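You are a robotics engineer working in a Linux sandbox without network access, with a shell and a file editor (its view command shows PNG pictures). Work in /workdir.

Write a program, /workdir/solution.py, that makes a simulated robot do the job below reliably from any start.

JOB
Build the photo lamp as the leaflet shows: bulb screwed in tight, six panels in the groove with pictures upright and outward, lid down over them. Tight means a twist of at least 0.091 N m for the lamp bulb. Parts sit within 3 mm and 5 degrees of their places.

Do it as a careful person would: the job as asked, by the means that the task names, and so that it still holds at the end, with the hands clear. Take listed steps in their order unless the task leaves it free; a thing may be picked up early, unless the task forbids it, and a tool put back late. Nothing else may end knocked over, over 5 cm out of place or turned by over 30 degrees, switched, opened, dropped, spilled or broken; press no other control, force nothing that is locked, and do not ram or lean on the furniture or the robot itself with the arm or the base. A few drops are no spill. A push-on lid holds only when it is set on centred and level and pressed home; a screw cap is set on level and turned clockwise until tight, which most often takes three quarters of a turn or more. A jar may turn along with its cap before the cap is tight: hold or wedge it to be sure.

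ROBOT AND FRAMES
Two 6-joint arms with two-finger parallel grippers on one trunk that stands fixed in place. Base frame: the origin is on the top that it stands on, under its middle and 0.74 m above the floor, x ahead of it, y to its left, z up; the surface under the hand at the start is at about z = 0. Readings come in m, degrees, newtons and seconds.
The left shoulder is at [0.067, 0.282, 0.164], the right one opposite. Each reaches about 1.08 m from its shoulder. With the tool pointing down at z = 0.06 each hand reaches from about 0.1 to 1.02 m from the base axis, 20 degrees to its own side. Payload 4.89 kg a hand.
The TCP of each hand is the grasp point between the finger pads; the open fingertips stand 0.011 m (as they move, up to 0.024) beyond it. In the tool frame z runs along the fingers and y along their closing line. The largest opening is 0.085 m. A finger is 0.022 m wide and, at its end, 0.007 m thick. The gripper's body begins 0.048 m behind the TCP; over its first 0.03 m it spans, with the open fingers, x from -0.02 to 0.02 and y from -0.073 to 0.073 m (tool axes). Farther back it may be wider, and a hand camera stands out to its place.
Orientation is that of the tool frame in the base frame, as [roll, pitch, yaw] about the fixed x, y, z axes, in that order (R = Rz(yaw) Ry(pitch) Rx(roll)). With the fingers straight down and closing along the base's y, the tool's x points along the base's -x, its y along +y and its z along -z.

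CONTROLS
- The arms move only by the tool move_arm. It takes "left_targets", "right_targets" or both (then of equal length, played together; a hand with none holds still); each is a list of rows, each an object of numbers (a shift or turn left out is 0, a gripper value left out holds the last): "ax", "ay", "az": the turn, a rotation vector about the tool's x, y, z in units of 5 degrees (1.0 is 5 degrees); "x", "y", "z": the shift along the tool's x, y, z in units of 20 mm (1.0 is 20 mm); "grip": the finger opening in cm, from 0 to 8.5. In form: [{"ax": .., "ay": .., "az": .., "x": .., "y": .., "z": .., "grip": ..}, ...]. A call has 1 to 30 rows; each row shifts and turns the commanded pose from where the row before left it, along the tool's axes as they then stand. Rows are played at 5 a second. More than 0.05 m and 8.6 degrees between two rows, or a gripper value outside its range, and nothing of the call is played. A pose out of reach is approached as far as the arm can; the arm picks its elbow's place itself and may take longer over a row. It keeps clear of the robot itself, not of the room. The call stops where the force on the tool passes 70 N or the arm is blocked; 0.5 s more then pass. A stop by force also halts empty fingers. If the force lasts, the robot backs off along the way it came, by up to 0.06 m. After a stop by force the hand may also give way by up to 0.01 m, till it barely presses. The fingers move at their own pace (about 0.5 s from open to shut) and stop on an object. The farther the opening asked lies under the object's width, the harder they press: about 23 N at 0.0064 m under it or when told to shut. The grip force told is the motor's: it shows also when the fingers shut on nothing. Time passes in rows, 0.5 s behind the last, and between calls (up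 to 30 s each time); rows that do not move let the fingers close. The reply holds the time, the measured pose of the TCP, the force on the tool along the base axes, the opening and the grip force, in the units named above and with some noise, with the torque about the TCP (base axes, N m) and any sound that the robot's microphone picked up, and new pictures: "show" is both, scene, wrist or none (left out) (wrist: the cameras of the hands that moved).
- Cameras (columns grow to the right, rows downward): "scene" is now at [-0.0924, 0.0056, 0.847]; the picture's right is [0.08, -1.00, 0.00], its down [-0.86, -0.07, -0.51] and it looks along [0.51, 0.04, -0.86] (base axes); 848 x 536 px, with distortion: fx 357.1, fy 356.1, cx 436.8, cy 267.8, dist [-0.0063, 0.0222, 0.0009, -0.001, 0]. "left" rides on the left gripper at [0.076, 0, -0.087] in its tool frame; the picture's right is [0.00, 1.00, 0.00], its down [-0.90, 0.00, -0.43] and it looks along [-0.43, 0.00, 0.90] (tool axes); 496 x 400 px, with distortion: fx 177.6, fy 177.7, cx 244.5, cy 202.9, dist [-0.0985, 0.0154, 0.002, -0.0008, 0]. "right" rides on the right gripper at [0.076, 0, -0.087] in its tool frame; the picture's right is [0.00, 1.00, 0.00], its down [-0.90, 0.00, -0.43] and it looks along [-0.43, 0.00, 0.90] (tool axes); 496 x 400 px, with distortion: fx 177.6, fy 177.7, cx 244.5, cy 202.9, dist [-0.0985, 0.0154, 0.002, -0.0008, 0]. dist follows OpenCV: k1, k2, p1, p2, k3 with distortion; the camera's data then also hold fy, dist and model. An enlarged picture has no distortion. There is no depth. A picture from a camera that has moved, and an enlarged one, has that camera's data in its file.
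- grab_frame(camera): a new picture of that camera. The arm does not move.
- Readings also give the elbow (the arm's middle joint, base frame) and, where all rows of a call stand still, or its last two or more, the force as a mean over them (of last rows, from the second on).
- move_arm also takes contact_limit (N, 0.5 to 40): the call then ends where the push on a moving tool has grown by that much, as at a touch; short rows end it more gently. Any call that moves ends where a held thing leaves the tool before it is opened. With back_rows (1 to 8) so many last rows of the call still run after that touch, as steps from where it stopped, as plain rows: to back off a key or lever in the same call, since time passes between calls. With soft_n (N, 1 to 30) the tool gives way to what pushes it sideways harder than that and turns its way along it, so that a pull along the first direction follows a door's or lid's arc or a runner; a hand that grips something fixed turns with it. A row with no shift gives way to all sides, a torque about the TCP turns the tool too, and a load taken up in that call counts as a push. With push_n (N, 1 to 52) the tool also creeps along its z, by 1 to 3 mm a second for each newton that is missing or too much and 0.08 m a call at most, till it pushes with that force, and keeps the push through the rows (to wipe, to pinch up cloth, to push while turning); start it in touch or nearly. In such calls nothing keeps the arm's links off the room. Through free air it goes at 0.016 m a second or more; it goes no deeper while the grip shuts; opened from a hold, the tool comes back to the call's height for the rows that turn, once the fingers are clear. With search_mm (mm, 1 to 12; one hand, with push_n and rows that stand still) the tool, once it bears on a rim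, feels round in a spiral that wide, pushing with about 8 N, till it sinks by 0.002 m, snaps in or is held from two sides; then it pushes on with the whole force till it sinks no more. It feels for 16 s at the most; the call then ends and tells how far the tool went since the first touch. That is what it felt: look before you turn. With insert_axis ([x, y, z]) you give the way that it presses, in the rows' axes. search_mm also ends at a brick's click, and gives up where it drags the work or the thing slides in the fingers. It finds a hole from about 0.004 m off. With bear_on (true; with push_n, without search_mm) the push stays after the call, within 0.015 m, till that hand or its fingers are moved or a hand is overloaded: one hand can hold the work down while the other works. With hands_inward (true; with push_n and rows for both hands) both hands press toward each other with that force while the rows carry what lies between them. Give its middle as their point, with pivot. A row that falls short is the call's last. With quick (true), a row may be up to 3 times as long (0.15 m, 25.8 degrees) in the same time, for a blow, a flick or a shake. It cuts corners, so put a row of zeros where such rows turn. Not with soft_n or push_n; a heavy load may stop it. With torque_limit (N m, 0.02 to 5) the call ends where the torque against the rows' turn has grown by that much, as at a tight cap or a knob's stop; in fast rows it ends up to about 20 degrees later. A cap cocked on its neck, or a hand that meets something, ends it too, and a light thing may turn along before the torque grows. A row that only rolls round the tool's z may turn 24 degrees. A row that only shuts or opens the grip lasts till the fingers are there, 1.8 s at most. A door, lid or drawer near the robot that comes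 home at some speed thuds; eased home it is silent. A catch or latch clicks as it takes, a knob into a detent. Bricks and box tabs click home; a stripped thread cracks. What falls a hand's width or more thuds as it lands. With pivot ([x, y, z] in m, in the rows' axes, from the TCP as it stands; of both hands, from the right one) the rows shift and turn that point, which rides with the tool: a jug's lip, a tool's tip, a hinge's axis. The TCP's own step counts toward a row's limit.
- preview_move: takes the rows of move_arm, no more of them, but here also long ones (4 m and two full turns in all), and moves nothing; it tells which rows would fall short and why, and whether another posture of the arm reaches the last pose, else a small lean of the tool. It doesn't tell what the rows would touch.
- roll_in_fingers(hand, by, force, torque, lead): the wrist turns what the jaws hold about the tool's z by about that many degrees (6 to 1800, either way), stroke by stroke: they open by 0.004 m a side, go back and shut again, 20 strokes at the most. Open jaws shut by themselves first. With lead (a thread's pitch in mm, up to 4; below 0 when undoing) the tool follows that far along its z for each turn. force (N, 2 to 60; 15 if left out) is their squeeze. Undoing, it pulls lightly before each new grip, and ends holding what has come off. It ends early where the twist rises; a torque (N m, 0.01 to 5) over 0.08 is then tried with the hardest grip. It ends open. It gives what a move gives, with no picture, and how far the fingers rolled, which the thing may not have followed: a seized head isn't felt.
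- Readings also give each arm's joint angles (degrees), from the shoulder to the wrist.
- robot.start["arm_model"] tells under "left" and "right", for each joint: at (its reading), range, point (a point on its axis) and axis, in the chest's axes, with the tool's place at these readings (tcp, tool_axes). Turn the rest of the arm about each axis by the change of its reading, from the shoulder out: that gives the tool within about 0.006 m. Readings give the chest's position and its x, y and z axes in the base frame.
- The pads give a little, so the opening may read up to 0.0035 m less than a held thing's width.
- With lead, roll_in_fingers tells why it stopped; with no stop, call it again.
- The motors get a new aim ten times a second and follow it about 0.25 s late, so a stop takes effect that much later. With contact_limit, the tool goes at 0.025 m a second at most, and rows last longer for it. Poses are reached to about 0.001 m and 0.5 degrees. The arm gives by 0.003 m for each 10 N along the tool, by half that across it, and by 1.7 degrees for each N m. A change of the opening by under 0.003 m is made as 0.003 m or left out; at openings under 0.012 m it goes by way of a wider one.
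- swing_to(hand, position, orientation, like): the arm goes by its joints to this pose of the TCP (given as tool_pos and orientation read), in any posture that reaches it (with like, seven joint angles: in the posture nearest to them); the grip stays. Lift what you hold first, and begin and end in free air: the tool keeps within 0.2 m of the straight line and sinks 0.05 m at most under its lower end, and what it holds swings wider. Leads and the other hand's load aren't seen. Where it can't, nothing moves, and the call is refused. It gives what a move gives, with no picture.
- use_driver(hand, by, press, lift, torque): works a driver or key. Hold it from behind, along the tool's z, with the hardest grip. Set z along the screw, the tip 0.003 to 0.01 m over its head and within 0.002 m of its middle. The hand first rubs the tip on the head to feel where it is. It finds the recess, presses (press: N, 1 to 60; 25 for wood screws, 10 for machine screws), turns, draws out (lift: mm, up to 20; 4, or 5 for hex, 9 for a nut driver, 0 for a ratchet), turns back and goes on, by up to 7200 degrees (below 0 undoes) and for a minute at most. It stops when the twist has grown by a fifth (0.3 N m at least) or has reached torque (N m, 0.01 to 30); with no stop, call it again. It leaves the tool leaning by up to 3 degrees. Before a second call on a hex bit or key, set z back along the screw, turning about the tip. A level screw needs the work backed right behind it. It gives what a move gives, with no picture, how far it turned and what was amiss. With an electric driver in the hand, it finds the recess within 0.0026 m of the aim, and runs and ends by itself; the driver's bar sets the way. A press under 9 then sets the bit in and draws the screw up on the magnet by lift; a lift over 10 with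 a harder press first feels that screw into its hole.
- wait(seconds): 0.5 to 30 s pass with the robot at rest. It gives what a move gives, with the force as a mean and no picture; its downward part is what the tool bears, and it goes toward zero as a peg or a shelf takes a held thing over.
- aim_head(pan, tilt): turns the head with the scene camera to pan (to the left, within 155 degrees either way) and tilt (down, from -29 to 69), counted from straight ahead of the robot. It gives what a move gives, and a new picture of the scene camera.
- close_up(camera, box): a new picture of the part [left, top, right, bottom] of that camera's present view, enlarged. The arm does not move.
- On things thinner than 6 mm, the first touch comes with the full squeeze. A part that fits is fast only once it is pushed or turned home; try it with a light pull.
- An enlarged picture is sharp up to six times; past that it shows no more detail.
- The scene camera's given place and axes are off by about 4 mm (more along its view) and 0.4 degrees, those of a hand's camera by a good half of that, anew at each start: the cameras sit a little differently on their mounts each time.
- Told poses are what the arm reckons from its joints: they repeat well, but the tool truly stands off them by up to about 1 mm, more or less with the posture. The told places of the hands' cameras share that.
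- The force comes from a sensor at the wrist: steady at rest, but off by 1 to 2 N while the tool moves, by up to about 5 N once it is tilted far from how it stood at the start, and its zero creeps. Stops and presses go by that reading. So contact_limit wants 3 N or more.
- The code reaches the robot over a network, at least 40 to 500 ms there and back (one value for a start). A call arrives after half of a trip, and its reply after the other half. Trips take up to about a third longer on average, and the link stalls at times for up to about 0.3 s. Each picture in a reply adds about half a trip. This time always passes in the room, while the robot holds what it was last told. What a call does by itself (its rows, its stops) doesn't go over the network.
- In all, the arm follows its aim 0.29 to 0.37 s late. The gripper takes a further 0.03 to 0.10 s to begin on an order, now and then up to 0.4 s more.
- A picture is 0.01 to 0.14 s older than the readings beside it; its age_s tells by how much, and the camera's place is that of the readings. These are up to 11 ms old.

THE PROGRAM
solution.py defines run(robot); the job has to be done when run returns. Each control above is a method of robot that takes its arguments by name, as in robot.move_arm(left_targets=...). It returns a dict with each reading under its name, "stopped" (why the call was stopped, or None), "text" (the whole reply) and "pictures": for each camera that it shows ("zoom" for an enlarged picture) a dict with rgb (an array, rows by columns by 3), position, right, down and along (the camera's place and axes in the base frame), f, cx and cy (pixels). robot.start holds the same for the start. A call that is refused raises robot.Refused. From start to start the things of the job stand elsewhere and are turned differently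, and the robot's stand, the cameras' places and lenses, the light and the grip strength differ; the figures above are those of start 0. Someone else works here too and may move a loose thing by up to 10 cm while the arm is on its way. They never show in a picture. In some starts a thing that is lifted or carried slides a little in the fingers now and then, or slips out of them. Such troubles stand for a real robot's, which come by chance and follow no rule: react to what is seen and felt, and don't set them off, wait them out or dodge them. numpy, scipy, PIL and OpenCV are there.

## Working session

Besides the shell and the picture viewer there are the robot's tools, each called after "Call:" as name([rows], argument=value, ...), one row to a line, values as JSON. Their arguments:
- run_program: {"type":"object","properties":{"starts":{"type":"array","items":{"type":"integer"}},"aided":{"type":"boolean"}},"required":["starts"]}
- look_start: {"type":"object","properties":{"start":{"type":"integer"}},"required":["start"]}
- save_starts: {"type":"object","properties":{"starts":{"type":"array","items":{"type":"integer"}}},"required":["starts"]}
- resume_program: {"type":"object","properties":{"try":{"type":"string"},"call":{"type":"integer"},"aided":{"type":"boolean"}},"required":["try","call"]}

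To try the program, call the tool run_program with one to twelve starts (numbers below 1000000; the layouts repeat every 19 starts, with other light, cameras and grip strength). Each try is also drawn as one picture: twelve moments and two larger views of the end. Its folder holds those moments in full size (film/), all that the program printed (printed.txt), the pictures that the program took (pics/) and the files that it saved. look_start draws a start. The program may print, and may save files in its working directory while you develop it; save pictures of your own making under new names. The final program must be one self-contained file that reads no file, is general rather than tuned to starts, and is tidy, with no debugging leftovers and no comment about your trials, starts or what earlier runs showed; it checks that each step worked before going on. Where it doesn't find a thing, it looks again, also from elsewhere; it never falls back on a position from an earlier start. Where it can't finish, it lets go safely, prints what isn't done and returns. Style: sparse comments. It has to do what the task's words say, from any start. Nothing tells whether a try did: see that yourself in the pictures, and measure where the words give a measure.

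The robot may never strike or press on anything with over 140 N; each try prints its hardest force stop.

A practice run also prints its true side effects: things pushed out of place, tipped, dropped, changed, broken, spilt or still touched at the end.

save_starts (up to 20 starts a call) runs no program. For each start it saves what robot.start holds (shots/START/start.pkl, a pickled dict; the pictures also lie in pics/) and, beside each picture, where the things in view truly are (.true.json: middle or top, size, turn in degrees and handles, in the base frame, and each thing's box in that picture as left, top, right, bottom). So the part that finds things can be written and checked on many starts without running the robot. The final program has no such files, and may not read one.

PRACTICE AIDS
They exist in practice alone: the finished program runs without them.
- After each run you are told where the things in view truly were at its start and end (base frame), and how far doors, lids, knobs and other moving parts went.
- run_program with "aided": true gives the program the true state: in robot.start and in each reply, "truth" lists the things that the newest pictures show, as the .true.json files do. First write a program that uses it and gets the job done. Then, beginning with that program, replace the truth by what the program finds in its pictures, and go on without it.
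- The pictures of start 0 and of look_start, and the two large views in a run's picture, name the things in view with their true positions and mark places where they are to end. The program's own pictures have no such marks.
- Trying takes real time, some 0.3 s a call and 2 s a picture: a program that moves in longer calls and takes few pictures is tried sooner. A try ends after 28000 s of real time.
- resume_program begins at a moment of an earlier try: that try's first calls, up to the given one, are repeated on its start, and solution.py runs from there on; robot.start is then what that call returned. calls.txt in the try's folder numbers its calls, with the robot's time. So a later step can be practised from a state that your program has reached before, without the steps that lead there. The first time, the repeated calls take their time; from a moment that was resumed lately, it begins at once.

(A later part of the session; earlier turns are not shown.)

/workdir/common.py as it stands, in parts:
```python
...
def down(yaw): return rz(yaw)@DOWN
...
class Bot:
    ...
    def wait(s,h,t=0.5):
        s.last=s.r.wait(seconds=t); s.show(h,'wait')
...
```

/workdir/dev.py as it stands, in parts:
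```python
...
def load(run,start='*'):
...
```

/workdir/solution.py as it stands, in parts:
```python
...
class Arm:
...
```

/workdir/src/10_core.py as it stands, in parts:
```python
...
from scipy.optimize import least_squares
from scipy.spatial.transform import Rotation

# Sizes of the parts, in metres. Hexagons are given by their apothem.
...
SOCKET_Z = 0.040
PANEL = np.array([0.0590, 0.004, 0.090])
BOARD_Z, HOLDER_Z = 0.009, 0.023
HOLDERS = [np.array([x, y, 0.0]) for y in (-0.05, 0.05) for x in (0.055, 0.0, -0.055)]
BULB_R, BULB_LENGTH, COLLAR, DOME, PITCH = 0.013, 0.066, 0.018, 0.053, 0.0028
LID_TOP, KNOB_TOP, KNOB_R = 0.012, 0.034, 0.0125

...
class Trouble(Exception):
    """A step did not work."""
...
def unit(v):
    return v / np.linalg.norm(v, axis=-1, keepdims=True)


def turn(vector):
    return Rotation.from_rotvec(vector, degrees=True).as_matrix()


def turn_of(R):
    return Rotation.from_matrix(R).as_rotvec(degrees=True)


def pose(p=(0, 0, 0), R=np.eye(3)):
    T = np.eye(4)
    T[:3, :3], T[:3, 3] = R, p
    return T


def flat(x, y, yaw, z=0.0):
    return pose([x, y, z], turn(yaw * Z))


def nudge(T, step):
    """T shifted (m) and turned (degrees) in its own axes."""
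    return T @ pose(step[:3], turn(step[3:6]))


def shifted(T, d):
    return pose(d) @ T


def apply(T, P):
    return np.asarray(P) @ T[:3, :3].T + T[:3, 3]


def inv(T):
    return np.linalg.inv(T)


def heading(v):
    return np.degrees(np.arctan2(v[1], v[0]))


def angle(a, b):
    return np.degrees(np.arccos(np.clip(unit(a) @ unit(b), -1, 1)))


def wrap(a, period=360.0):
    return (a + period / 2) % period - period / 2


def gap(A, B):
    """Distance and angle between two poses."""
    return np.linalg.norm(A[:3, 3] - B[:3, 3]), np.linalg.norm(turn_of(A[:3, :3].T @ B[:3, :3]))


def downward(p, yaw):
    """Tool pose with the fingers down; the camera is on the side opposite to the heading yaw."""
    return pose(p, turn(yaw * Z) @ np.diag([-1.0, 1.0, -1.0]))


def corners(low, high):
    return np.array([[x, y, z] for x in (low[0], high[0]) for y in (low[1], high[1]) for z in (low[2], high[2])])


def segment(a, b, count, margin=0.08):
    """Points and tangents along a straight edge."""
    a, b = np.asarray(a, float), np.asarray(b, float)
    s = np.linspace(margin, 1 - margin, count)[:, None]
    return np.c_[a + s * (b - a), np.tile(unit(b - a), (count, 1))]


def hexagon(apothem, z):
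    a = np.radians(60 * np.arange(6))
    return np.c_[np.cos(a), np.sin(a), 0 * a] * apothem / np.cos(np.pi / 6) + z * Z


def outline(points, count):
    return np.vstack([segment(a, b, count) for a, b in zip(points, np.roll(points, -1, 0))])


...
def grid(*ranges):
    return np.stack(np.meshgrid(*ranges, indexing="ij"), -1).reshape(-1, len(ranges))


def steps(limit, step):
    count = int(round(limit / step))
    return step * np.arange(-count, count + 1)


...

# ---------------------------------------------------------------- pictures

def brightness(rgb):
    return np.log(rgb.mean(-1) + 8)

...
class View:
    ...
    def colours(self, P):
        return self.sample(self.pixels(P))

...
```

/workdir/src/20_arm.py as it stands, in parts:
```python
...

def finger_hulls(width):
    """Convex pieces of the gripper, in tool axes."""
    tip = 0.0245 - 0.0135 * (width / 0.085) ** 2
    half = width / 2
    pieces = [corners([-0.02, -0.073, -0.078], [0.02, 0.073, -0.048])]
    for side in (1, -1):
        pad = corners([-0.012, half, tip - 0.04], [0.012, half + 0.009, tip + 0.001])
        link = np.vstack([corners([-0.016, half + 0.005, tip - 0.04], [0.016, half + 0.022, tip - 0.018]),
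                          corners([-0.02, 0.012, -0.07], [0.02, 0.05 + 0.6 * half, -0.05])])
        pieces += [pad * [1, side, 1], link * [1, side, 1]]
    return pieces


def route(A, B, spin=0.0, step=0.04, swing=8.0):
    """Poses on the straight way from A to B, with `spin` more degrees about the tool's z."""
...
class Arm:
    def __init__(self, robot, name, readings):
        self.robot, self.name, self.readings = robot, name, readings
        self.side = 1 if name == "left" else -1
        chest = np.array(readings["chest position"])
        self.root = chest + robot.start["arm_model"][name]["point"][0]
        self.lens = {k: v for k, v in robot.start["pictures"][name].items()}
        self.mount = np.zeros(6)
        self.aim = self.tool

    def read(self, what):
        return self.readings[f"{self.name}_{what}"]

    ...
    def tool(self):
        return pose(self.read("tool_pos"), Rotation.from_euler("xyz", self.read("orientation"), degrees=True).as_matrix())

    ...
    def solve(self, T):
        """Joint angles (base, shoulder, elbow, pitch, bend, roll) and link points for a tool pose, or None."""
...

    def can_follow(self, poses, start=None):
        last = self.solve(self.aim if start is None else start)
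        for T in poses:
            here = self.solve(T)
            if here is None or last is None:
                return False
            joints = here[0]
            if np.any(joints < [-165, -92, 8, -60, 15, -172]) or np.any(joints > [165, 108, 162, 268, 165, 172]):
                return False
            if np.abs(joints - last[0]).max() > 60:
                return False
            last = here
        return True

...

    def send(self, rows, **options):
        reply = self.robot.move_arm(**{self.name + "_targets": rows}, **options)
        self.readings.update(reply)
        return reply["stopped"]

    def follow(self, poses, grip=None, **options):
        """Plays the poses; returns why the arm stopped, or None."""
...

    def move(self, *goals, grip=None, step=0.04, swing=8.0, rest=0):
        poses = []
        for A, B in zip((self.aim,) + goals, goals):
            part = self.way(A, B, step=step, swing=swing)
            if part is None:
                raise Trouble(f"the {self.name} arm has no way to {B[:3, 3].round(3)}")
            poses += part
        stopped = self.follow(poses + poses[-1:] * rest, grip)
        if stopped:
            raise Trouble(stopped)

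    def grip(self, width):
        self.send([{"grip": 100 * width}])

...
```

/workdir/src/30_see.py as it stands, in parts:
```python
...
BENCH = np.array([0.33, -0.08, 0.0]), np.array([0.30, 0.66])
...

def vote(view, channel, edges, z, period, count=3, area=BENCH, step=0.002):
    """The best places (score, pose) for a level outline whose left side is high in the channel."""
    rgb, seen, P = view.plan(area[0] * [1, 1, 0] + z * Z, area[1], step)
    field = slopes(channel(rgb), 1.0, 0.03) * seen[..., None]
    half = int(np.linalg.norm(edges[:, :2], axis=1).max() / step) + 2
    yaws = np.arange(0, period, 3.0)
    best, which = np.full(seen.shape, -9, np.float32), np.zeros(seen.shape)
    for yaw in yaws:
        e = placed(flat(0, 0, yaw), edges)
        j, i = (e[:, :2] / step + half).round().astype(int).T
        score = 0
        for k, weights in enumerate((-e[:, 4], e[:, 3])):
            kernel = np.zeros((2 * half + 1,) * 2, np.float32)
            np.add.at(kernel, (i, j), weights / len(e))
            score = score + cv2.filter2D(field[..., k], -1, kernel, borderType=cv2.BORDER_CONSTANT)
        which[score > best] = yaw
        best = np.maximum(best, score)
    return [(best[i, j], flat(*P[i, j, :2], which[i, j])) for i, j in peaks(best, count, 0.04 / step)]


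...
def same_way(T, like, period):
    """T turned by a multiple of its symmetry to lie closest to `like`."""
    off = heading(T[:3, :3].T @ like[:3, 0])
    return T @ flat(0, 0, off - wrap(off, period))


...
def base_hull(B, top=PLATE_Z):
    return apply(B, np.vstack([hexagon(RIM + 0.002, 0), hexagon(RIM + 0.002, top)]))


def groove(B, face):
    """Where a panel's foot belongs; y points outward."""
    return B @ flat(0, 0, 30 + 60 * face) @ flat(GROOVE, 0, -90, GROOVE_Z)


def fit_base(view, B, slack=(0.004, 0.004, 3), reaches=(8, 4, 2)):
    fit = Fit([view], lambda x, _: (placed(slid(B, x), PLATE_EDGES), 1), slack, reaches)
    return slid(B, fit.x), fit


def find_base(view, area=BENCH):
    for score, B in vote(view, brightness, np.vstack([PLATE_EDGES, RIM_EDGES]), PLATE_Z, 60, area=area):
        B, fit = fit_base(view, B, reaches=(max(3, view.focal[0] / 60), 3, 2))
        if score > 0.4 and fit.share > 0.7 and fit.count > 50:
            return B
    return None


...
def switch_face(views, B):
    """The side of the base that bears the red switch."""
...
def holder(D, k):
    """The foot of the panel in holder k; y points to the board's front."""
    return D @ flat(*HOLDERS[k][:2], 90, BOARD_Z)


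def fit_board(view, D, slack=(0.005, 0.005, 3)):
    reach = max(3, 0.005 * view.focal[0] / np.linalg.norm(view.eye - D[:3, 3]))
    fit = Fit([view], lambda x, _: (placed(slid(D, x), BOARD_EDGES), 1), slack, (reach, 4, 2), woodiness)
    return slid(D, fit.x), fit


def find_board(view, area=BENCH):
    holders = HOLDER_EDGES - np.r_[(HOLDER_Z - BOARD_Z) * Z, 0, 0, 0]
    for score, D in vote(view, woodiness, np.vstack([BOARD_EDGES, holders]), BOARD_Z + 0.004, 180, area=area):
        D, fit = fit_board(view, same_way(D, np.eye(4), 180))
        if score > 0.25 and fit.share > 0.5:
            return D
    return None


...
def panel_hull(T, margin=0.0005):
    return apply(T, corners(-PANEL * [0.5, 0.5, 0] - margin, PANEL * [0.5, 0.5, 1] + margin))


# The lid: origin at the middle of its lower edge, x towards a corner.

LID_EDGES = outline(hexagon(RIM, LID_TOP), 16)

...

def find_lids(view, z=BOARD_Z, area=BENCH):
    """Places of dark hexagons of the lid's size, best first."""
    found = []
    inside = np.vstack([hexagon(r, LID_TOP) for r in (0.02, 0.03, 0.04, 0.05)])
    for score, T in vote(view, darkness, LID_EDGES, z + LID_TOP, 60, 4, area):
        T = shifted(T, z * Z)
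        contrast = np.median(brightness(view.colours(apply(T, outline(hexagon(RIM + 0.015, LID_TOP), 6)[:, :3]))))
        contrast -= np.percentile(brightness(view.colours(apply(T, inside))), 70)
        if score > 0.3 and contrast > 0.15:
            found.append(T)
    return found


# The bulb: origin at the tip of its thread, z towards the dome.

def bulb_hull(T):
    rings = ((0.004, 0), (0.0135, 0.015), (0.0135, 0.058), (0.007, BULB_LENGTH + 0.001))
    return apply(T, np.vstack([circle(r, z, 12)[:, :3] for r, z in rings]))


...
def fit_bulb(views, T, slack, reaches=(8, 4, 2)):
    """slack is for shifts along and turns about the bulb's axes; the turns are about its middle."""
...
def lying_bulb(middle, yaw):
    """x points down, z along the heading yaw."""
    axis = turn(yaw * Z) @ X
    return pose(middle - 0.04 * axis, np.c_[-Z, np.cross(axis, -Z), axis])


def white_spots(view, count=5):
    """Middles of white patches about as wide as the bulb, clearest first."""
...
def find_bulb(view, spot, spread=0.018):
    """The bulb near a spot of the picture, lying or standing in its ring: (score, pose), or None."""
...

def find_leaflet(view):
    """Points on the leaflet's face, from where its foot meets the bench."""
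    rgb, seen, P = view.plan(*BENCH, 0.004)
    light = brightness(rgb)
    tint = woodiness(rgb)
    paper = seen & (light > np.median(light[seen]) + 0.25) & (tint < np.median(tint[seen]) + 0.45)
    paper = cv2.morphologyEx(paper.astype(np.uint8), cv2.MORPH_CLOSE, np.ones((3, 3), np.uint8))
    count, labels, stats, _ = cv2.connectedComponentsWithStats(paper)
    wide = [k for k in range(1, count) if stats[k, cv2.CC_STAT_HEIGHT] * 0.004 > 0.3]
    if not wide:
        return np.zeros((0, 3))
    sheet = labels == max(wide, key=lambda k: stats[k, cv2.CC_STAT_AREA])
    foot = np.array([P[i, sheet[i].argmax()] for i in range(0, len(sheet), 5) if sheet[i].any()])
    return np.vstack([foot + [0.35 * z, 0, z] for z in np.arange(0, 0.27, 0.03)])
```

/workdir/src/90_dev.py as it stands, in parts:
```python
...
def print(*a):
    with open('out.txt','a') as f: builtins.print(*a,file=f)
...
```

View /workdir/m1.png

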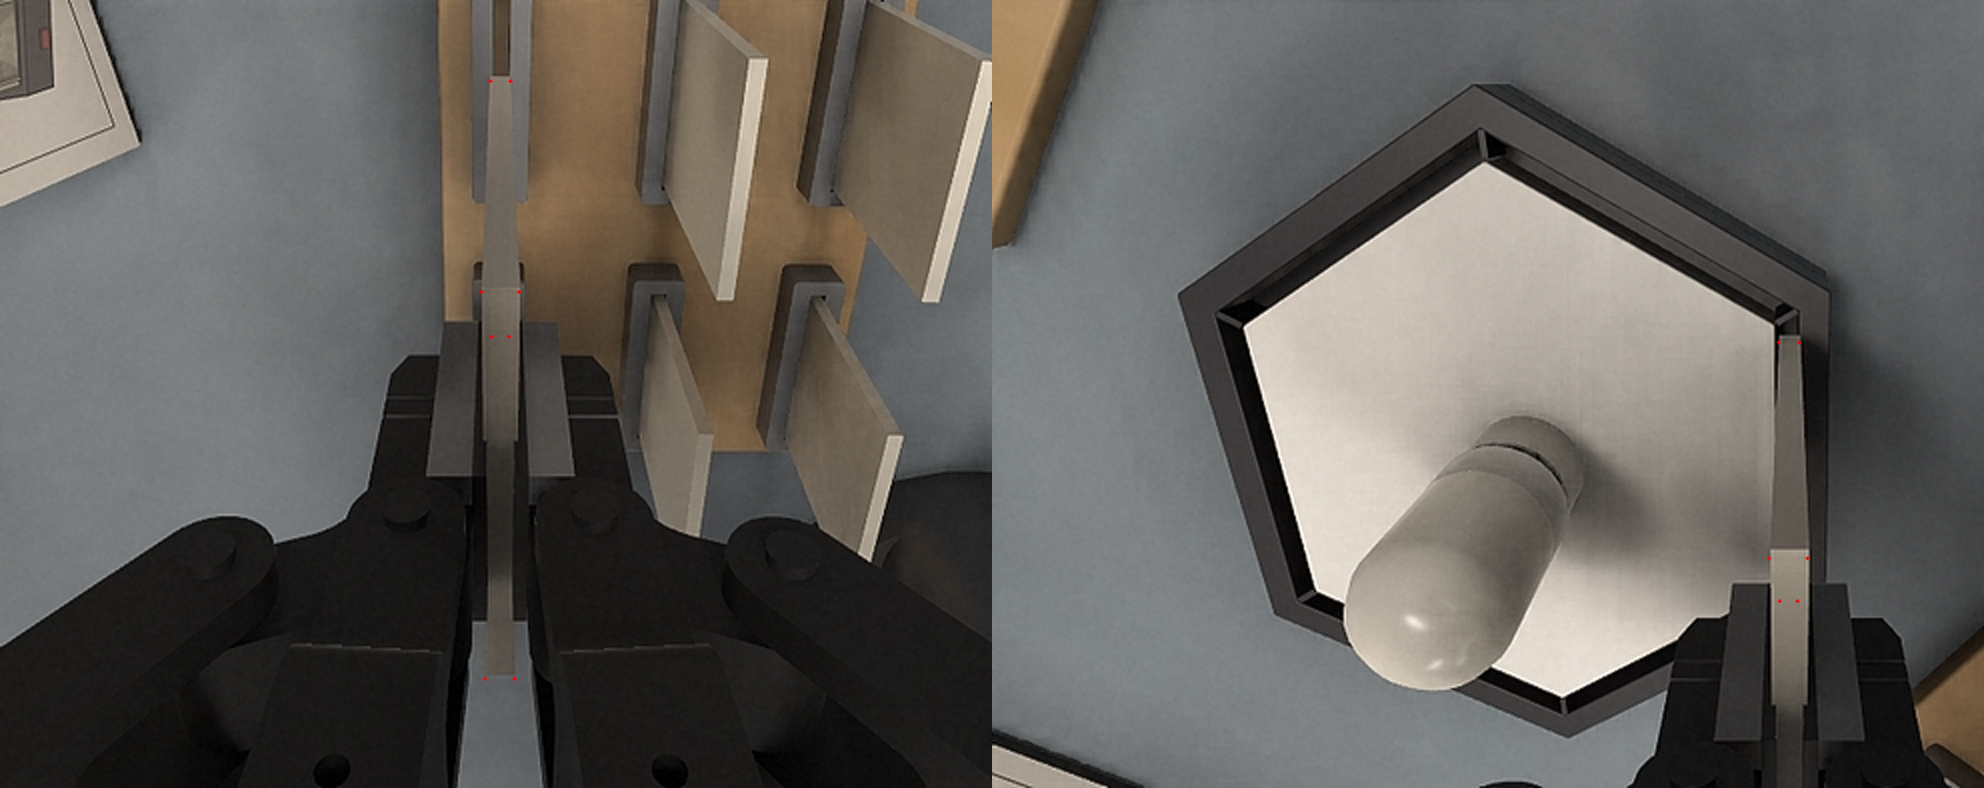

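```bash
cd /workdir; python - <<'E'
import re
s=open('src/10_core.py').read()
s=s.replace('''from scipy.spatial.transform import Rotation
''','''from scipy.spatial.distance import cdist
from scipy.spatial.transform import Rotation
''')
s=s.replace('''

# ---------------------------------------------------------------- pictures
''','''

def beads(a, b, radius):
    """Balls (x, y, z, radius) along a line."""
    a, b = np.asarray(a, float), np.asarray(b, float)
    s = np.linspace(0, 1, int(np.linalg.norm(b - a) / max(0.7 * radius, 0.012)) + 2)[:, None]
    return np.c_[a + s * (b - a), np.full(len(s), radius)]


def carried(T, balls):
    return np.c_[apply(T, balls[:, :3]), balls[:, 3]]


# ---------------------------------------------------------------- pictures
''')
open('src/10_core.py','w').write(s)

s=open('src/20_arm.py').read()
s=s.replace('''

def finger_hulls''','''
HAND = np.vstack([beads(-0.242 * Z, -0.10 * Z, 0.045), beads([0, -0.05, -0.063], [0, 0.05, -0.063], 0.025),
                  beads([0.04, 0, -0.11], [0.078, 0, -0.09], 0.028)])
FINGERS = beads([0, -0.04, -0.005], [0, 0.04, -0.005], 0.025)
LINK_RADII = 0.06, 0.065, 0.05, 0.05, 0.05


def finger_hulls''',1)
s=s.replace('''        self.lens = {k: v for k, v in robot.start["pictures"][name].items()}
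        self.mount = np.zeros(6)
''','''        self.lens = robot.start["pictures"][name]
        self.mount = np.zeros(6)
        self.calibrated = False
        self.load = self.held = None
''')
a=s.index('    def can_follow');b=s.index('    def send')
s=s[:a]+'''    def body(self, T):
        """Balls that fill the arm and the hand, without the fingers."""
        solution = self.solve(T)
        if solution is None:
            return carried(T, HAND)
        points = solution[1]
        links = [beads(a, b, radius) for a, b, radius in zip(points, points[1:], LINK_RADII)]
        return np.vstack([beads(self.root, 1.15 * points[0] - 0.15 * self.root, 0.075), *links, carried(T, HAND)])

    def room(self, T, obstacles, extra=np.zeros((0, 4))):
        """The distance to each obstacle and, last, to the bench; `extra` balls ride with the tool."""
        balls = np.vstack([self.body(T), carried(T, extra)])
        distances = (cdist(balls[:, :3], obstacles[:, :3]) - balls[:, 3:]).min(0) - obstacles[:, 3]
        return np.r_[distances, (balls[:, 2] - balls[:, 3]).min()]

    def reaches(self, T, spare=0.0):
        solution = self.solve(T)
        low, high = np.array([[-165, -92, 8, -60, 15, -172], [165, 108, 162, 268, 165, 172]])
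        return solution is not None and bool(np.all((solution[0] > low + spare) & (solution[0] < high - spare)))

    def can_follow(self, start, poses):
        if not all(self.reaches(T) for T in poses):
            return False
        solutions = [solution[0] for solution in map(self.solve, [start] + poses) if solution]
        return len(solutions) < 2 or np.abs(np.diff(solutions, axis=0)).max() < 60

    def way(self, stops, **pace):
        """Poses through these stops that keep the joints in range, or None."""
        poses = []
        for A, B in zip(stops, stops[1:]):
            if len(stops) > 2 and np.allclose(A, B):
                continue
            legs = (route(A, B, spin, **pace) for spin in (0, 360, -360))
            leg = next((leg for leg in legs if self.can_follow(A, leg)), None)
            if leg is None:
                return None
            poses += leg
        return poses

'''+s[b:]
a=s.index('    def move(');b=s.index('    def grip')
s=s[:a]+'''    def play(self, poses, grip=None):
        stopped = self.follow(poses, grip)
        if stopped:
            raise Trouble(stopped)

    def move(self, goal, grip=None, step=0.02):
        self.play(route(self.aim, goal, step=step), grip)

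    def settle(self, goal, step=0.02):
        """Moves to the goal, allowing for how far the tool now stands off its aim."""
        self.move(goal @ inv(self.tool) @ self.aim, step=step)

    def feel(self, goal, force=5.0, step=0.004):
        """Goes towards the goal till it touches something; tells whether it did."""
        stopped = self.follow(route(self.aim, goal, step=step), contact_limit=force)
        return stopped is not None

'''+s[b:]
open('src/20_arm.py','w').write(s)

s=open('src/30_see.py').read()
s=s.replace('def vote(view, channel, edges, z, period, count=3, area=BENCH, step=0.002):','def vote(view, channel, edges, z, yaws, count=3, area=BENCH, step=0.002):')
s=s.replace('''    yaws = np.arange(0, period, 3.0)
''','')
s=s.replace('PLATE_Z, 60, area=area)','PLATE_Z, steps(30, 3), area=area)').replace('BOARD_Z + 0.004, 180, area=area)','BOARD_Z + 0.004, steps(90, 3), area=area)')
s=s.replace('fit_board(view, same_way(D, np.eye(4), 180))','fit_board(view, D)')
a=s.index('def find_lids');b=s.index('# The bulb: origin')
s=s[:a]+'''def find_lid(view, area=BENCH):
    score, T = vote(view, darkness, LID_EDGES, BOARD_Z + LID_TOP, steps(30, 3), 1, area)[0]
    return shifted(T, BOARD_Z * Z) if score > 0.5 else None


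'''+s[b:]
a=s.index('def find_leaflet')
s=s[:a]+'''# The leaflet: origin at the middle of its foot, x to its back.

def leaflet_points(T, step=0.02):
    y, z = grid(steps(0.22, step), np.arange(0, 0.281, step)).T
    return apply(T, np.c_[0.4 * z, y, z])


def find_leaflet(view):
    foot = segment(0.21 * Y, -0.21 * Y, 100, 0)
    score, T = vote(view, brightness, foot, 0.0, steps(36, 1.5), 1, (np.array([0.46, -0.1, 0]), [0.16, 0.6]), 0.004)[0]
    return T if score > 0.4 else None
'''
s=s.replace('''

# The lid: origin''','''

def fit_held_panel(view, T):
    """The panel in the fingers is seen edge-on: three of its corners tell where it is in its plane."""
    eye = apply(inv(T), view.eye)
    near, height = np.sign(eye[0]) * PANEL[0] / 2, PANEL[2]
    tips = np.array([[near, 0, 0], [near, 0, height], [-near, 0, height]])

    def bearing(P):
        return np.arctan2(np.abs(eye[0]) - np.sign(near) * P[..., 0], eye[2] - P[..., 2])

    path = np.vstack([segment(tips[0] - 0.08 * Z, tips[1], 600, 0), segment(tips[1], 3 * tips[2] * X + height * Z, 300, 0)[1:]])[:, :3]
    scale = np.arange(bearing(path[0]), bearing(path[-1]), 0.001)
    path = np.stack([np.interp(scale, bearing(path), path[:, k]) for k in range(3)], -1)
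    strip = np.log(np.mean([view.colours(apply(T, path + y * Y)) for y in steps(0.001, 0.0005)], 0) + 8)
    slope = gaussian_filter1d(strip, 2.0, axis=0, order=1)
    change = np.sqrt((slope ** 2).mean(1))
    foot = np.maximum(slope.mean(1), 0.5 * change)
    clutter = np.cumsum(np.maximum(change - 0.012, 0))

    x, z, lean = grid(steps(0.012, 0.00025), steps(0.015, 0.0005), np.radians(steps(12, 0.25))).T[..., None]
    a, b = tips[:, 0], tips[:, 2] - height
    P = np.stack([x + a * np.cos(lean) + b * np.sin(lean), 0 * x + 0 * a, height + z - a * np.sin(lean) + b * np.cos(lean)], -1)
    at = np.clip(((bearing(P) - scale[0]) / 0.001).round().astype(int), 8, len(scale) - 9)
    proof = np.c_[foot[at[:, 0]] / 0.02, change[at[:, 1]] / 0.006, change[at[:, 2]] / 0.01]
    slip = ((z / 0.001) ** 2 + (np.degrees(lean) / 0.4) ** 2 + (x / 0.004) ** 2)[:, 0]
    score = np.log1p(proof) @ [1.5, 1, 1] - 0.25 * np.log1p(slip) - 3 * (clutter[at[:, 1] - 8] - clutter[at[:, 0] + 8])
    k = score.argmax()
    top = pose(height * Z)
    return nudge(T @ top, [x[k, 0], 0, z[k, 0], 0, np.degrees(lean[k, 0]), 0]) @ inv(top), proof[k]


# The lid: origin''')
open('src/30_see.py','w').write(s)
E
cat > t4.py <<'E'
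from dev import *
import time
V=load(5)
H=pose([0,0,.0843],np.diag([1.,-1,-1]))
for k in (10,11,12,13):
  for d in ([0]*6,[.004,0,.003,0,3,0],[-.003,0,-.006,0,-5,0]):
    t=time.time();T,p=fit_held_panel(V[k],nudge(V[k].tool@H,d));D=inv(V[k].tool@H)@T
    print(k,D[:3,3]*1000,turn_of(D[:3,:3]),p,round(time.time()-t,2))
for r,s in [(7,17)]+[(8,s) for s in (0,1,4,8,12,18)]:
    V=load(r,s);t=pickle.load(open(f'runs/{r:03d}_start{s}/truth.pkl','rb'))['photo lamp leaflet']
    for v in V[:2]:
        T=find_leaflet(v); print(s,None if T is None else (apply(T,[.0965,0,0])[:2]-t['centre'][:2],round(wrap(heading(T[:3,0])-t['yaw'],90),1)),end=' ')
    print()
E
python t4.py
```

```text
10 [1.1427 0.     0.0009] [-0.   -0.25 -0.  ] [5.1334 2.1021 2.9264] 0.16
10 [-1.2475  0.     -5.6578] [-0.   13.75  0.  ] [ 5.6182 18.872   0.7272] 0.08
10 [ 0.758   0.     -2.6383] [-0.   -3.75 -0.  ] [5.4818 1.2239 3.0067] 0.08
11 [1.3927 0.     0.0009] [-0.   -0.25 -0.  ] [ 9.2727 14.499   1.9333] 0.07
11 [-1.3783 -0.     -8.1543] [ 0.   13.75 -0.  ] [10.0794 33.6012  0.6658] 0.08
11 [-0.7736  0.     -9.6752] [ 0.   -1.75 -0.  ] [ 9.9417 15.643   0.8808] 0.08
12 [ 1.3927 -0.     -0.4991] [-0.   -0.25 -0.  ] [ 8.724  14.6733  0.0045] 0.07
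12 [-1.3783 -0.     -8.1543] [ 0.   13.75 -0.  ] [ 8.8494 29.4981  0.0036] 0.08
12 [-0.5681  0.     -9.1553] [ 0.   -1.75 -0.  ] [ 8.6442 15.4479  0.0008] 0.08
13 [ 1.1427 -0.      0.0009] [-0.   -0.25 -0.  ] [ 4.8819 13.8186  2.2684] 0.07
13 [-2.1927  0.     -8.963 ] [ 0.   14.25 -0.  ] [ 4.6297 11.299   0.7885] 0.08
13 [ 0.6745  0.     -0.3156] [-0. -0. -0.] [ 5.093  12.9935  2.2338] 0.08
17 (array([-0.0038, -0.0004]), np.float64(-0.5)) 17 (array([ 0.0002, -0.0124]), np.float64(-0.5)) 
0 (array([-0.0013, -0.0114]), np.float64(0.5)) 0 (array([-0.001 ,  0.0101]), np.float64(-1.0)) 
1 (array([ 0.0015, -0.0025]), np.float64(0.5)) 1 (array([0.0055, 0.0015]), np.float64(0.5)) 
4 (array([ 0.0024, -0.0101]), np.float64(0.0)) 4 (array([ 0.0024, -0.0021]), np.float64(0.0)) 
8 (array([ 0.005 , -0.0181]), np.float64(1.0)) 8 (array([ 0.0007, -0.0006]), np.float64(-0.5)) 
12 (array([ 0.0055, -0.006 ]), np.float64(1.0)) 12 (array([0.0015, 0.0035]), np.float64(-0.5)) 
18 (array([ 0.0034, -0.0169]), np.float64(0.0)) 18 (array([-0.0006, -0.0009]), np.float64(0.0)) 
```

```bash
cd /workdir; cat > src/40_bench.py <<'E'
# ---------------------------------------------------------------- the bench

MAST = beads([0, 0, 0], [0, 0, 0.8], 0.045)
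PANEL_BALLS = np.vstack([beads([-0.0275, 0, z], [0.0275, 0, z], 0.004) for z in (0.004, 0.03, 0.06, 0.088)])
BULB_BALLS = beads(0.01 * Z, DOME * Z, BULB_R)
LID_BALLS = np.vstack([np.c_[outline(hexagon(r, 0.006), 5)[:, :3], np.full(30, 0.008)] for r in (0.03, 0.06)]
                      + [[0, 0, 0.022, 0.014]])
BASE_BALLS = np.c_[outline(hexagon(0.055, 0.012), 5)[:, :3], np.full(30, 0.012)]
LOOKOUTS = [(0.33, -0.2), (0.33, 0.1), (0.3, -0.38), (0.42, -0.05), (0.25, -0.05)]
HIGH = 0.38


class Bench:
    """Keeps track of the things on the bench and moves the arms among them."""

    def __init__(self, robot):
        readings = dict(robot.start)
        self.left, self.right = (Arm(robot, name, readings) for name in ("left", "right"))
        self.base = self.board = self.lid = self.bulb = self.leaflet = self.switch = None
        self.waiting = list(range(len(HOLDERS)))
        self.filled = []
        self.bulb_in = False

    def other(self, arm):
        return self.right if arm is self.left else self.left

    def panels(self):
        waiting = [holder(self.board, k) for k in self.waiting] if self.board is not None else []
        return waiting + [groove(self.base, face) for face in self.filled]

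    def bulb_pose(self):
        return self.base @ pose(BULB_HOME * Z) if self.bulb_in else self.bulb

    def obstacles(self, arm, beside=None):
        """Balls that fill all the arm must keep off; the other hand is at `beside`, else where it is now."""
        other = self.other(arm)
        beside = other.aim if beside is None else beside
        parts = [MAST, other.body(beside), carried(beside, self.fingers(other))]
        things = [(self.base, BASE_BALLS), (self.lid, LID_BALLS), (self.bulb_pose(), BULB_BALLS)]
        parts += [carried(T, balls) for T, balls in things + [(T, PANEL_BALLS) for T in self.panels()] if T is not None]
        if self.leaflet is not None:
            points = leaflet_points(self.leaflet, 0.025)
            parts.append(np.c_[points, np.full(len(points), 0.012)])
        return np.vstack(parts)

    @staticmethod
    def fingers(arm):
        balls = {"panel": PANEL_BALLS, "bulb": BULB_BALLS, "lid": LID_BALLS}
        return FINGERS if arm.load is None else np.vstack([FINGERS, carried(arm.held, balls[arm.load])])

    @staticmethod
    def berth(arm):
        return downward([0.60, 0.28 * arm.side, HIGH], -60 * arm.side)

    def fits(self, arm, poses, margin=0.004):
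        """Whether the arm can stand at all these poses while the other one is parked."""
        obstacles = self.obstacles(arm, self.berth(self.other(arm)))
        return all(arm.reaches(T, 2) and arm.room(T, obstacles).min() > margin for T in poses)

    def travel(self, arm, goal, grip=None):
        """Goes straight to the goal where that is clear, else over the top."""
        obstacles, extra, start = self.obstacles(arm), self.fingers(arm), arm.aim
        need = np.minimum(np.minimum(arm.room(start, obstacles, extra), arm.room(goal, obstacles, extra)) - 0.003, 0.015)

        def raised(T, z):
            return shifted(T, max(z - T[2, 3], 0) * Z)

        ways = [[]] + [[raised(start, z), raised(goal, z)] for z in (0.16, 0.22, 0.3, HIGH)]
        ways += [[raised(start, z), downward([x, 0.1 * arm.side, z], 0), raised(goal, z)]
                 for z, x in ((0.24, 0.3), (HIGH, 0.4))]
        for stops in ways:
            poses = arm.way([start, *stops, goal])
            if poses and all(np.all(arm.room(T, obstacles, extra) > need) for T in poses):
                return arm.play(poses, grip)
        raise Trouble(f"the {arm.name} arm has no clear way to {goal[:3, 3].round(3)}")

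    def park(self, arm):
        if gap(arm.aim, self.berth(arm))[0] > 0.01:
            self.travel(arm, self.berth(arm))

    def go(self, arm, goal, grip=None):
        self.park(self.other(arm))
        self.travel(arm, goal, grip)

    def look(self, arm, points=None, *, past=()):
        """A picture that knows what the tall things and the hand's load hide, but for those named in `past`."""
        view = arm.look(points)
        if "panels" not in past:
            view.hidden += [panel_hull(T, 0.002) for T in self.panels()]
        if "bulb" not in past and self.bulb_pose() is not None:
            view.hidden.append(bulb_hull(self.bulb_pose()))
        if "load" not in past and arm.load is not None:
            view.hidden.append({"panel": panel_hull, "bulb": bulb_hull, "lid": lid_hull}[arm.load](view.tool @ arm.held))
        return view

    def overviews(self, arm):
        """Whole pictures of the bench, from one place after another."""
        for x, y in LOOKOUTS:
            spot = downward([x, y, 0.35], 0)
            if self.fits(arm, [spot]):
                self.go(arm, spot)
                yield self.look(arm, past=("panels", "bulb"))

    def mask(self, view, but=None):
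        """Hides the known things in a picture, so that the others stand out."""
        hulls = {"base": (self.base, base_hull), "board": (self.board, board_hull), "lid": (self.lid, lid_hull),
                 "leaflet": (self.leaflet, leaflet_points)}
        view.hidden += [hull(T) for name, (T, hull) in hulls.items() if T is not None and name != but]
        return view

    def survey(self):
        for arm in (self.left, self.right):
            arm.move(shifted(arm.aim, (HIGH - arm.aim[2, 3]) * Z), step=0.04)
        finders = {"leaflet": find_leaflet, "base": find_base, "board": find_board, "lid": find_lid}
        for view in self.overviews(self.right):
            for name, find in finders.items():
                if getattr(self, name) is None:
                    setattr(self, name, find(self.mask(view)))
            missing = [name for name in finders if getattr(self, name) is None]
            if not missing:
                return
        raise Trouble("can't find the " + " or the ".join(missing))

    def search(self, arm, name, find):
        for view in self.overviews(arm):
            found = find(self.mask(view, name))
            if found is not None:
                return found
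        raise Trouble(f"can't find the {name}")

    def see_base(self, arm, view=None):
        """Measures the base from where the hand is; tells whether it was where it had been."""
        view = view or self.look(arm, base_hull(self.base))
        B, fit = fit_base(view, self.base, reaches=(10, 5, 2))
        if fit.share > 0.6 and fit.count > 12:
            self.base = B
            return True
        B = find_base(self.look(arm, past=("panels", "bulb")), (self.base[:3, 3], 0.2))
        self.base = same_way(self.search(arm, "base", find_base) if B is None else B, self.base, 60)
        return False

    def calibrate(self, arm):
        """Looks at the base from four sides to learn how the camera sits, and where the switch is."""
        for _ in range(4):
            if arm.calibrated:
                return
            views, bases = [], []
            ahead = -arm.side * arm.solve(downward(self.base[:3, 3] + 0.15 * Z, 0))[0][0]
            for yaw, z in ((-135, 0.17), (-45, 0.135), (45, 0.17), (135, 0.135)):
                spots = [downward(self.base[:3, 3] + z * Z, ahead + yaw) @ pose([0.02, 0, -up]) for up in (0, 0.04, 0.08)]
                spot = next((T for T in spots if self.fits(arm, [T], 0.012)), None)
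                if spot is None:
                    continue
                self.go(arm, spot, 0.085)
                view = self.look(arm, base_hull(self.base))
                B = find_base(view, (self.base[:3, 3], 0.11))
                if B is None:
                    self.base = same_way(self.search(arm, "base", find_base), self.base, 60)
                    break
                self.base = same_way(B, self.base, 60)
                views.append(view)
                bases.append(self.base)
            if len(views) >= 3:
                mount, base, miss = calibrate(views, bases)
                print("calibrated", arm.name, mount, base[:3, 3], heading(base[:3, 0]), miss)
                if miss < 0.8:
                    arm.mount, arm.calibrated, self.base = mount, True, base
                    self.switch = switch_face(views, base)
        if not arm.calibrated:
            raise Trouble(f"can't calibrate the {arm.name} camera on the base")


E
cat > src/50_bulb.py <<'E'
# ---------------------------------------------------------------- the bulb

# Tool poses in the bulb's axes.
ACROSS = [pose([-0.0135, 0, 0.023], np.c_[-side * Z, side * Y, X]) for side in (1, -1)]
FROM_DOME = pose(0.0605 * Z, np.c_[X, -Y, -Z])
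BULB_OPENING = 0.038


def close_on(arm, name, T, width):
    """Shuts the fingers on a thing that should be this wide."""
    arm.grip(0.0)
    if abs(arm.width - width) > max(0.002, 0.15 * width):
        raise Trouble(f"the fingers missed the {name}")
    arm.load, arm.held = name, inv(arm.tool) @ T


def check_hold(arm, width):
    if arm.width < 0.6 * width:
        raise Trouble(f"the {arm.load} slipped out of the fingers")


def let_go(arm, opening):
    arm.grip(opening)
    arm.load = arm.held = None


def backed(T, distance):
    return T @ pose(-distance * Z)


def bulb_near(bench, arm, spot):
    """Has a close look at a spot; gives the bulb's pose if it is there."""
    stands = [downward(spot * [1, 1, 0] + 0.15 * Z, yaw) @ pose([-0.02, 0, -up])
              for up in (0, 0.08) for yaw in (0, 45, -45, 90, -90, 135)]
    stand = next((T for T in stands if bench.fits(arm, [T], 0.01)), None)
    if stand is None:
        return None
    bench.go(arm, stand, 0.085)
    score, T = find_bulb(bench.look(arm, spot + corners([-0.055, -0.055, -0.02], [0.055, 0.055, 0.06])), spot)
    print("bulb near", spot, score, T[:3, 3], T[:3, 2])
    return T if score > 0.55 else None


def locate_bulb(bench):
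    bench.bulb = None
    for view in bench.overviews(bench.right):
        bench.mask(view, "lid")
        guesses = sorted((find_bulb(view, spot) for spot in white_spots(view)), key=lambda guess: -guess[0])
        print("bulb guesses", [(round(s, 2), T[:3, 3]) for s, T in guesses])
        for score, T in guesses[:2]:
            if score > 0.45:
                bench.bulb = bulb_near(bench, bench.right, apply(T, 0.04 * Z))
                if bench.bulb is not None:
                    return
    raise Trouble("can't find the bulb")


def stands_upright(bulb):
    return bulb[2, 2] > 0.7


def bulb_grasps(bulb):
    if stands_upright(bulb):
        return [downward(apply(bulb, 0.055 * Z), yaw) for yaw in (0, 45, -45, 90, -90, 135, -135, 180)]
    level = lying_bulb(apply(bulb, 0.04 * Z), heading(bulb[:3, 2]))
    return [level @ G @ pose(-tilt * 0.0002 * Z, turn(side * tilt * Y)) for tilt in (0, 15, 25) for G in ACROSS for side in (1, -1)]


def pick_bulb(bench):
    """Takes the bulb by its dome if it stands, else across its neck; gives the arm that holds it."""
    locate_bulb(bench)
    options = [(arm, k) for arm in (bench.right, bench.left) for k, T in enumerate(bulb_grasps(bench.bulb))
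               if bench.fits(arm, [T, shifted(T, 0.06 * Z), shifted(T, 0.12 * Z)])]
    if not options:
        raise Trouble("the bulb is out of reach")
    arm, k = options[0]
    views = []
    for height in (0.10, 0.055):
        bench.go(arm, shifted(bulb_grasps(bench.bulb)[k], height * Z), 0.085)
        views.append(bench.look(arm, bulb_hull(bench.bulb), past=("bulb",)))
        slack = [0.003, 0.003, 0.003, 2, 2] if stands_upright(bench.bulb) else [0.005, 0.003, 0.003, 4, 0.5]
        bench.bulb, fit = fit_bulb(views, bench.bulb, slack, (14, 7, 3))
        print("bulb fit", fit.x, fit.share, apply(bench.bulb, 0.033 * Z), bench.bulb[:3, 2])
        if fit.good[-1].sum() < 0.5 * fit.seen[-1].sum():
            raise Trouble("the bulb has moved")
    grasp = bulb_grasps(bench.bulb)[k]
    arm.move(shifted(grasp, 0.035 * Z), BULB_OPENING)
    if arm.feel(grasp, 6.0) and gap(arm.tool, grasp)[0] > 0.004:
        raise Trouble("something is in the way of the fingers at the bulb")
    close_on(arm, "bulb", bench.bulb, 2 * BULB_R)
    bench.bulb = None
    arm.move(shifted(grasp, 0.06 * Z), step=0.01)
    check_hold(arm, 2 * BULB_R)
    return arm


def see_held_bulb(bench, arm, watchers, slack):
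    T = arm.tool @ arm.held
    views = [bench.look(watcher, bulb_hull(T), past=("load", "panels")) for watcher in watchers]
    for view in views[1:]:
        view.hidden += views[0].hidden
    T, fit = fit_bulb(views, T, slack, (14, 7, 3))
    print("held bulb", fit.x, fit.share, fit.count)
    if fit.share > 0.5:
        arm.held = inv(arm.tool) @ T


def hand_over(bench, giver):
    """The other hand takes the bulb by its dome; gives that arm."""
    taker = bench.other(giver)
    slant = turn(-45 * taker.side * X) @ flat(0, 0, 90 * taker.side)[:3, :3]
    tool = np.linalg.inv(giver.held)[:3, :3]
    giver.held = giver.held @ flat(0, 0, heading(tool[:, 2]))
    for place in grid([0.30, 0.25, 0.35], [-0.05, -0.12], [0.16, 0.2, 0.26]):
        T = pose(place, slant)
        if bench.fits(giver, [T @ inv(giver.held)], 0.012) and bench.fits(taker, [T @ FROM_DOME, backed(T @ FROM_DOME, 0.07)], 0.012):
            break
    else:
        raise Trouble("there is no room to pass the bulb to the other hand")
    bench.go(giver, T @ inv(giver.held))
    bench.travel(taker, backed(T @ FROM_DOME, 0.06), 0.085)
    check_hold(giver, 2 * BULB_R)
    see_held_bulb(bench, giver, (giver, taker), [0.002, 0.0005, 0.003, 0.5, 4])
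    T = giver.tool @ giver.held
    taker.move(backed(T @ FROM_DOME, 0.03), BULB_OPENING)
    taker.move(backed(T @ FROM_DOME, 0.008), step=0.008)
    taker.settle(T @ FROM_DOME, 0.004)
    close_on(taker, "bulb", T, 2 * BULB_R)
    let_go(giver, BULB_OPENING)
    giver.move(backed(giver.aim, 0.06), step=0.015)
    see_held_bulb(bench, taker, (taker, giver), [0.001, 0.0005, 0.001, 0.5, 2])
    return taker


def free_arc(bench, arm, z):
    """The longest clockwise turn (first yaw, degrees) that the hand can make over the socket."""
    ahead = -arm.side * arm.solve(downward(bench.base[:3, 3] + z * Z, 0))[0][0]
    obstacles = bench.obstacles(arm, bench.berth(bench.other(arm)))
    best, run = [], []
    for yaw in ahead + np.arange(160, -161, -10):
        T = downward(bench.base[:3, 3] + z * Z, yaw)
        run = run + [yaw] if arm.reaches(T, 2) and arm.room(T, obstacles).min() > 0.008 else []
        best = max(best, run, key=len)
    if len(best) < 7:
        raise Trouble("there is no room to turn the hand over the socket")
    return best[0], min(best[0] - best[-1], 240)


def helix(start, centre, degrees, step):
    """Poses that turn clockwise about an upright axis and follow the thread down."""
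    turns = np.linspace(0, degrees, int(np.ceil(degrees / step)) + 1)[1:]
    return [flat(*centre[:2], -a, -PITCH * a / 360) @ pose(-centre * [1, 1, 0]) @ start for a in turns]


def start_thread(bench, arm):
    """Sets the held bulb into the socket and gives it its first turn."""
    def tool_for(z):
        axis = arm.held[:3, 2]
        level = turn(angle(axis, -Z) * unit(np.cross(axis, -Z) + 1e-12))
        R = downward(Z, yaw)[:3, :3] @ level
        return pose(bench.base[:3, 3] + z * Z - R @ arm.held[:3, 3], R)

    for _ in range(4):
        yaw, arc = free_arc(bench, arm, 0.09)
        bench.go(arm, tool_for(SOCKET_Z + 0.02))
        check_hold(arm, 2 * BULB_R)
        if bench.see_base(arm) and gap(arm.aim, tool_for(SOCKET_Z + 0.02))[0] < 0.005:
            break
    see_held_bulb(bench, arm, (arm,), [0.0005, 0.0003, 0.002, 0.3, 2])
    arm.move(tool_for(SOCKET_Z + 0.008), step=0.006)
    arm.settle(tool_for(SOCKET_Z + 0.003))
    arm.feel(shifted(arm.aim, -0.014 * Z), 4.0, 0.001)
    print("tip", (arm.tool @ arm.held)[:3, 3], bench.base[:3, 3])
    if (arm.tool @ arm.held)[2, 3] > SOCKET_Z - 0.003:
        raise Trouble("the bulb does not enter the socket")
    arm.move(shifted(arm.aim, -0.001 * Z))
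    arm.follow(helix(arm.aim, bench.base[:3, 3], arc, 8), torque_limit=0.09)
    tip = (arm.tool @ arm.held)[2, 3]
    let_go(arm, BULB_OPENING)
    bench.bulb_in = True
    return tip


def twist(arm):
    arm.readings.update(arm.robot.wait(seconds=0.5))
    return arm.read("ft_torque")[2]


def screw_tight(bench, arm, tip):
    for _ in range(10):
        yaw, arc = free_arc(bench, arm, 0.08)
        grasp = downward(bench.base[:3, 3] + (tip + 0.05) * Z, yaw)
        arm.play(arm.way([arm.aim, grasp]))
        zero = twist(arm)
        close_on(arm, "bulb", bench.base @ pose(tip * Z), 2 * BULB_R)
        arm.move(shifted(arm.aim, -0.0012 * Z))
        stopped = arm.follow(helix(arm.aim, bench.base[:3, 3], arc, 8), torque_limit=0.07)
        tip = (arm.tool @ arm.held)[2, 3]
        print("stroke", stopped, tip, twist(arm) - zero)
        if stopped:
            return zero
        let_go(arm, BULB_OPENING)
    raise Trouble("the bulb does not get tight")


def fit_the_bulb(bench):
    arm = pick_bulb(bench)
    if abs(arm.held[2, 2]) < 0.7:
        arm = hand_over(bench, arm)
    return arm, screw_tight(bench, arm, start_thread(bench, arm))


E
sed -i 's/^LID_TOP, KNOB_TOP/BULB_HOME = 0.027\nLID_TOP, KNOB_TOP/' src/10_core.py
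cat > src/90_dev.py <<'E'

import pickle, builtins, os, traceback
LOG=[];CALLS=[0];NOW={}
def print(*a):
    with open('out.txt','a') as f: builtins.print(*a,file=f)
np.set_printoptions(precision=4,suppress=True,linewidth=200,legacy='1.25')
def show(arm,tag=''):
    L=arm.readings;h=arm.name
    extra=[l[:150] for l in L['text'].split('\n') if l and not l.startswith(('left_','right_','time','chest','head pan','stops so','truth','left joints allow','right joints allow','stopped'))]
    print('  #%d'%CALLS[0],tag,h[0],'t',L['time'],L[h+'_tool_pos'],'err',np.round((arm.tool-arm.aim)[:3,3]*1000,1),np.round(turn_of(arm.tool[:3,:3]@arm.aim[:3,:3].T),1),'F',L[h+'_wrist_force'],'T',L[h+'_ft_torque'][2],'w',L[h+'_grip_width'],L[h+'_gripper_force'],(L['stopped'] or '')[:150],extra or '')
_follow,_look,_grip=Arm.follow,Bench.look,Arm.grip
def follow(self,*a,**k):
    r=_follow(self,*a,**k);show(self,'go');return r
def grip(self,*a,**k):
    r=_grip(self,*a,**k);show(self,'grip');return r
def look(self,arm,*a,**k):
    v=_look(self,arm,*a,**k)
    d=dict(v.__dict__);d['rgb']=v.rgb.astype(np.uint8);d['hand']=arm.name;d['mount']=arm.mount.copy();d['width']=arm.width;d['held']=arm.held
    d['state']={k:(list(x) if isinstance(x,list) else x) for k,x in self.__dict__.items() if k not in('left','right')}
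    print('  look',len(LOG),arm.name);LOG.append(1)
    with open('views.pkl','ab') as f: pickle.dump(d,f)
    return v
Arm.follow,Bench.look,Arm.grip=follow,look,grip
class Counted:
    def __init__(s,r): s.r=r;s.start=r.start;s.Refused=r.Refused
    def __getattr__(s,n):
        f=getattr(s.r,n)
        def g(*a,**k):
            CALLS[0]+=1;return f(*a,**k)
        return g
def checkpoint(bench,tag=''):
    d={k:v for k,v in bench.__dict__.items() if k not in('left','right')}
    arms={a.name:{k:v for k,v in a.__dict__.items() if k not in('robot','readings')} for a in (bench.left,bench.right)}
    pickle.dump((d,arms,CALLS[0]),open(f'state{CALLS[0]}.pkl','wb'));print('CHECKPOINT',CALLS[0],tag)
def restore(robot,blob):
    import base64,zlib
    d,arms,n=pickle.loads(zlib.decompress(base64.b64decode(blob)));CALLS[0]=n
    b=Bench.__new__(Bench);b.__dict__.update(d);readings=dict(robot.start)
    for n,x in arms.items():
        a=Arm.__new__(Arm);a.__dict__.update(x);a.robot=robot;a.readings=readings;setattr(b,n,a)
    return b
E
cat > build.sh <<'E'
#!/bin/bash
# build.sh exp.py [state.pkl]
cd /workdir; cat src/[1-8]*.py src/90_dev.py > solution.py
if [ -n "$2" ]; then python - "$2" >> solution.py <<'P'
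import sys,pickle,base64,zlib
d,arms,n=pickle.load(open(sys.argv[1],'rb'))
for a in arms.values(): a['lens']['rgb']=a['lens']['rgb']*0
print('BLOB=',base64.b64encode(zlib.compress(pickle.dumps((d,arms,n)))))
P
fi
cat $1 >> solution.py; python -m py_compile solution.py
E
chmod +x build.sh
cat > exp.py <<'E'
def run(robot):
    robot=Counted(robot);b=Bench(robot)
    try:
        b.survey();print('survey',[getattr(b,n)[:3,3] for n in('leaflet','base','board','lid')])
        b.calibrate(b.right);b.calibrate(b.left);print('switch',b.switch);checkpoint(b)
        arm,zero=fit_the_bulb(b);checkpoint(b,'snug')
        arm.move(shifted(arm.aim,-0.002*Z))
        for k in range(12):
            arm.follow(helix(arm.aim,b.base[:3,3],4,2));t=twist(arm)-zero;print('twist',k,t)
            if abs(t)>.16: break
        checkpoint(b,'tight')
        let_go(arm,BULB_OPENING);arm.move(shifted(arm.aim,0.06*Z));b.see_base(arm);print(b.base[:3,3],heading(b.base[:3,0]));checkpoint(b,'done')
    except Exception: print(traceback.format_exc())
E
./build.sh exp.py
```

```text
(no output)
```

Call:
run_program(starts=[4])

```text
start 4: the program ran to its end; ended at 204 s after 99 calls; force stops 0; side effects: none; picture: runs/009_start4/film.png
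truly, at the start (base frame, m): photo lamp base middle [0.282, -0.043, 0.02], turned 9.0 degrees; photo panel middle [0.225, 0.204, 0.054], turned -93.0 degrees; photo panel middle [0.278, 0.201, 0.054], turned -93.0 degrees; photo panel middle [0.335, 0.199, 0.054], turned -93.0 degrees; photo panel middle [0.22, 0.104, 0.054], turned -93.0 degrees; photo panel middle [0.273, 0.101, 0.054], turned -93.0 degrees; photo panel middle [0.33, 0.099, 0.054], turned -93.0 degrees; photo lamp lid middle [0.333, -0.374, 0.025], turned 34.0 degrees; lamp bulb middle [0.29, -0.232, 0.022], turned 12.0 degrees; photo lamp leaflet middle [0.554, -0.107, 0.133], turned -93.0 degrees; lid board middle [0.293, -0.279, 0.012], turned -87.0 degrees; folded cleaning cloth middle [0.94, 0.36, 0.13], turned 180.0 degrees
truly, at the end (base frame, m): photo lamp base middle [0.282, -0.044, 0.02], turned 9.0 degrees; photo panel middle [0.225, 0.204, 0.054], turned -93.0 degrees; photo panel middle [0.278, 0.201, 0.054], turned -93.0 degrees; photo panel middle [0.335, 0.199, 0.054], turned -93.0 degrees; photo panel middle [0.22, 0.104, 0.054], turned -93.0 degrees; photo panel middle [0.273, 0.101, 0.054], turned -93.0 degrees; photo panel middle [0.33, 0.099, 0.054], turned -93.0 degrees; photo lamp lid middle [0.333, -0.374, 0.025], turned 34.0 degrees; lamp bulb middle [0.282, -0.044, 0.06], turned 109.0 degrees; panel board middle [0.275, 0.151, 0.012], turned -93.0 degrees; lid board middle [0.293, -0.279, 0.012], turned -87.0 degrees; photo lamp leaflet middle [0.554, -0.107, 0.133], turned -93.0 degrees
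```

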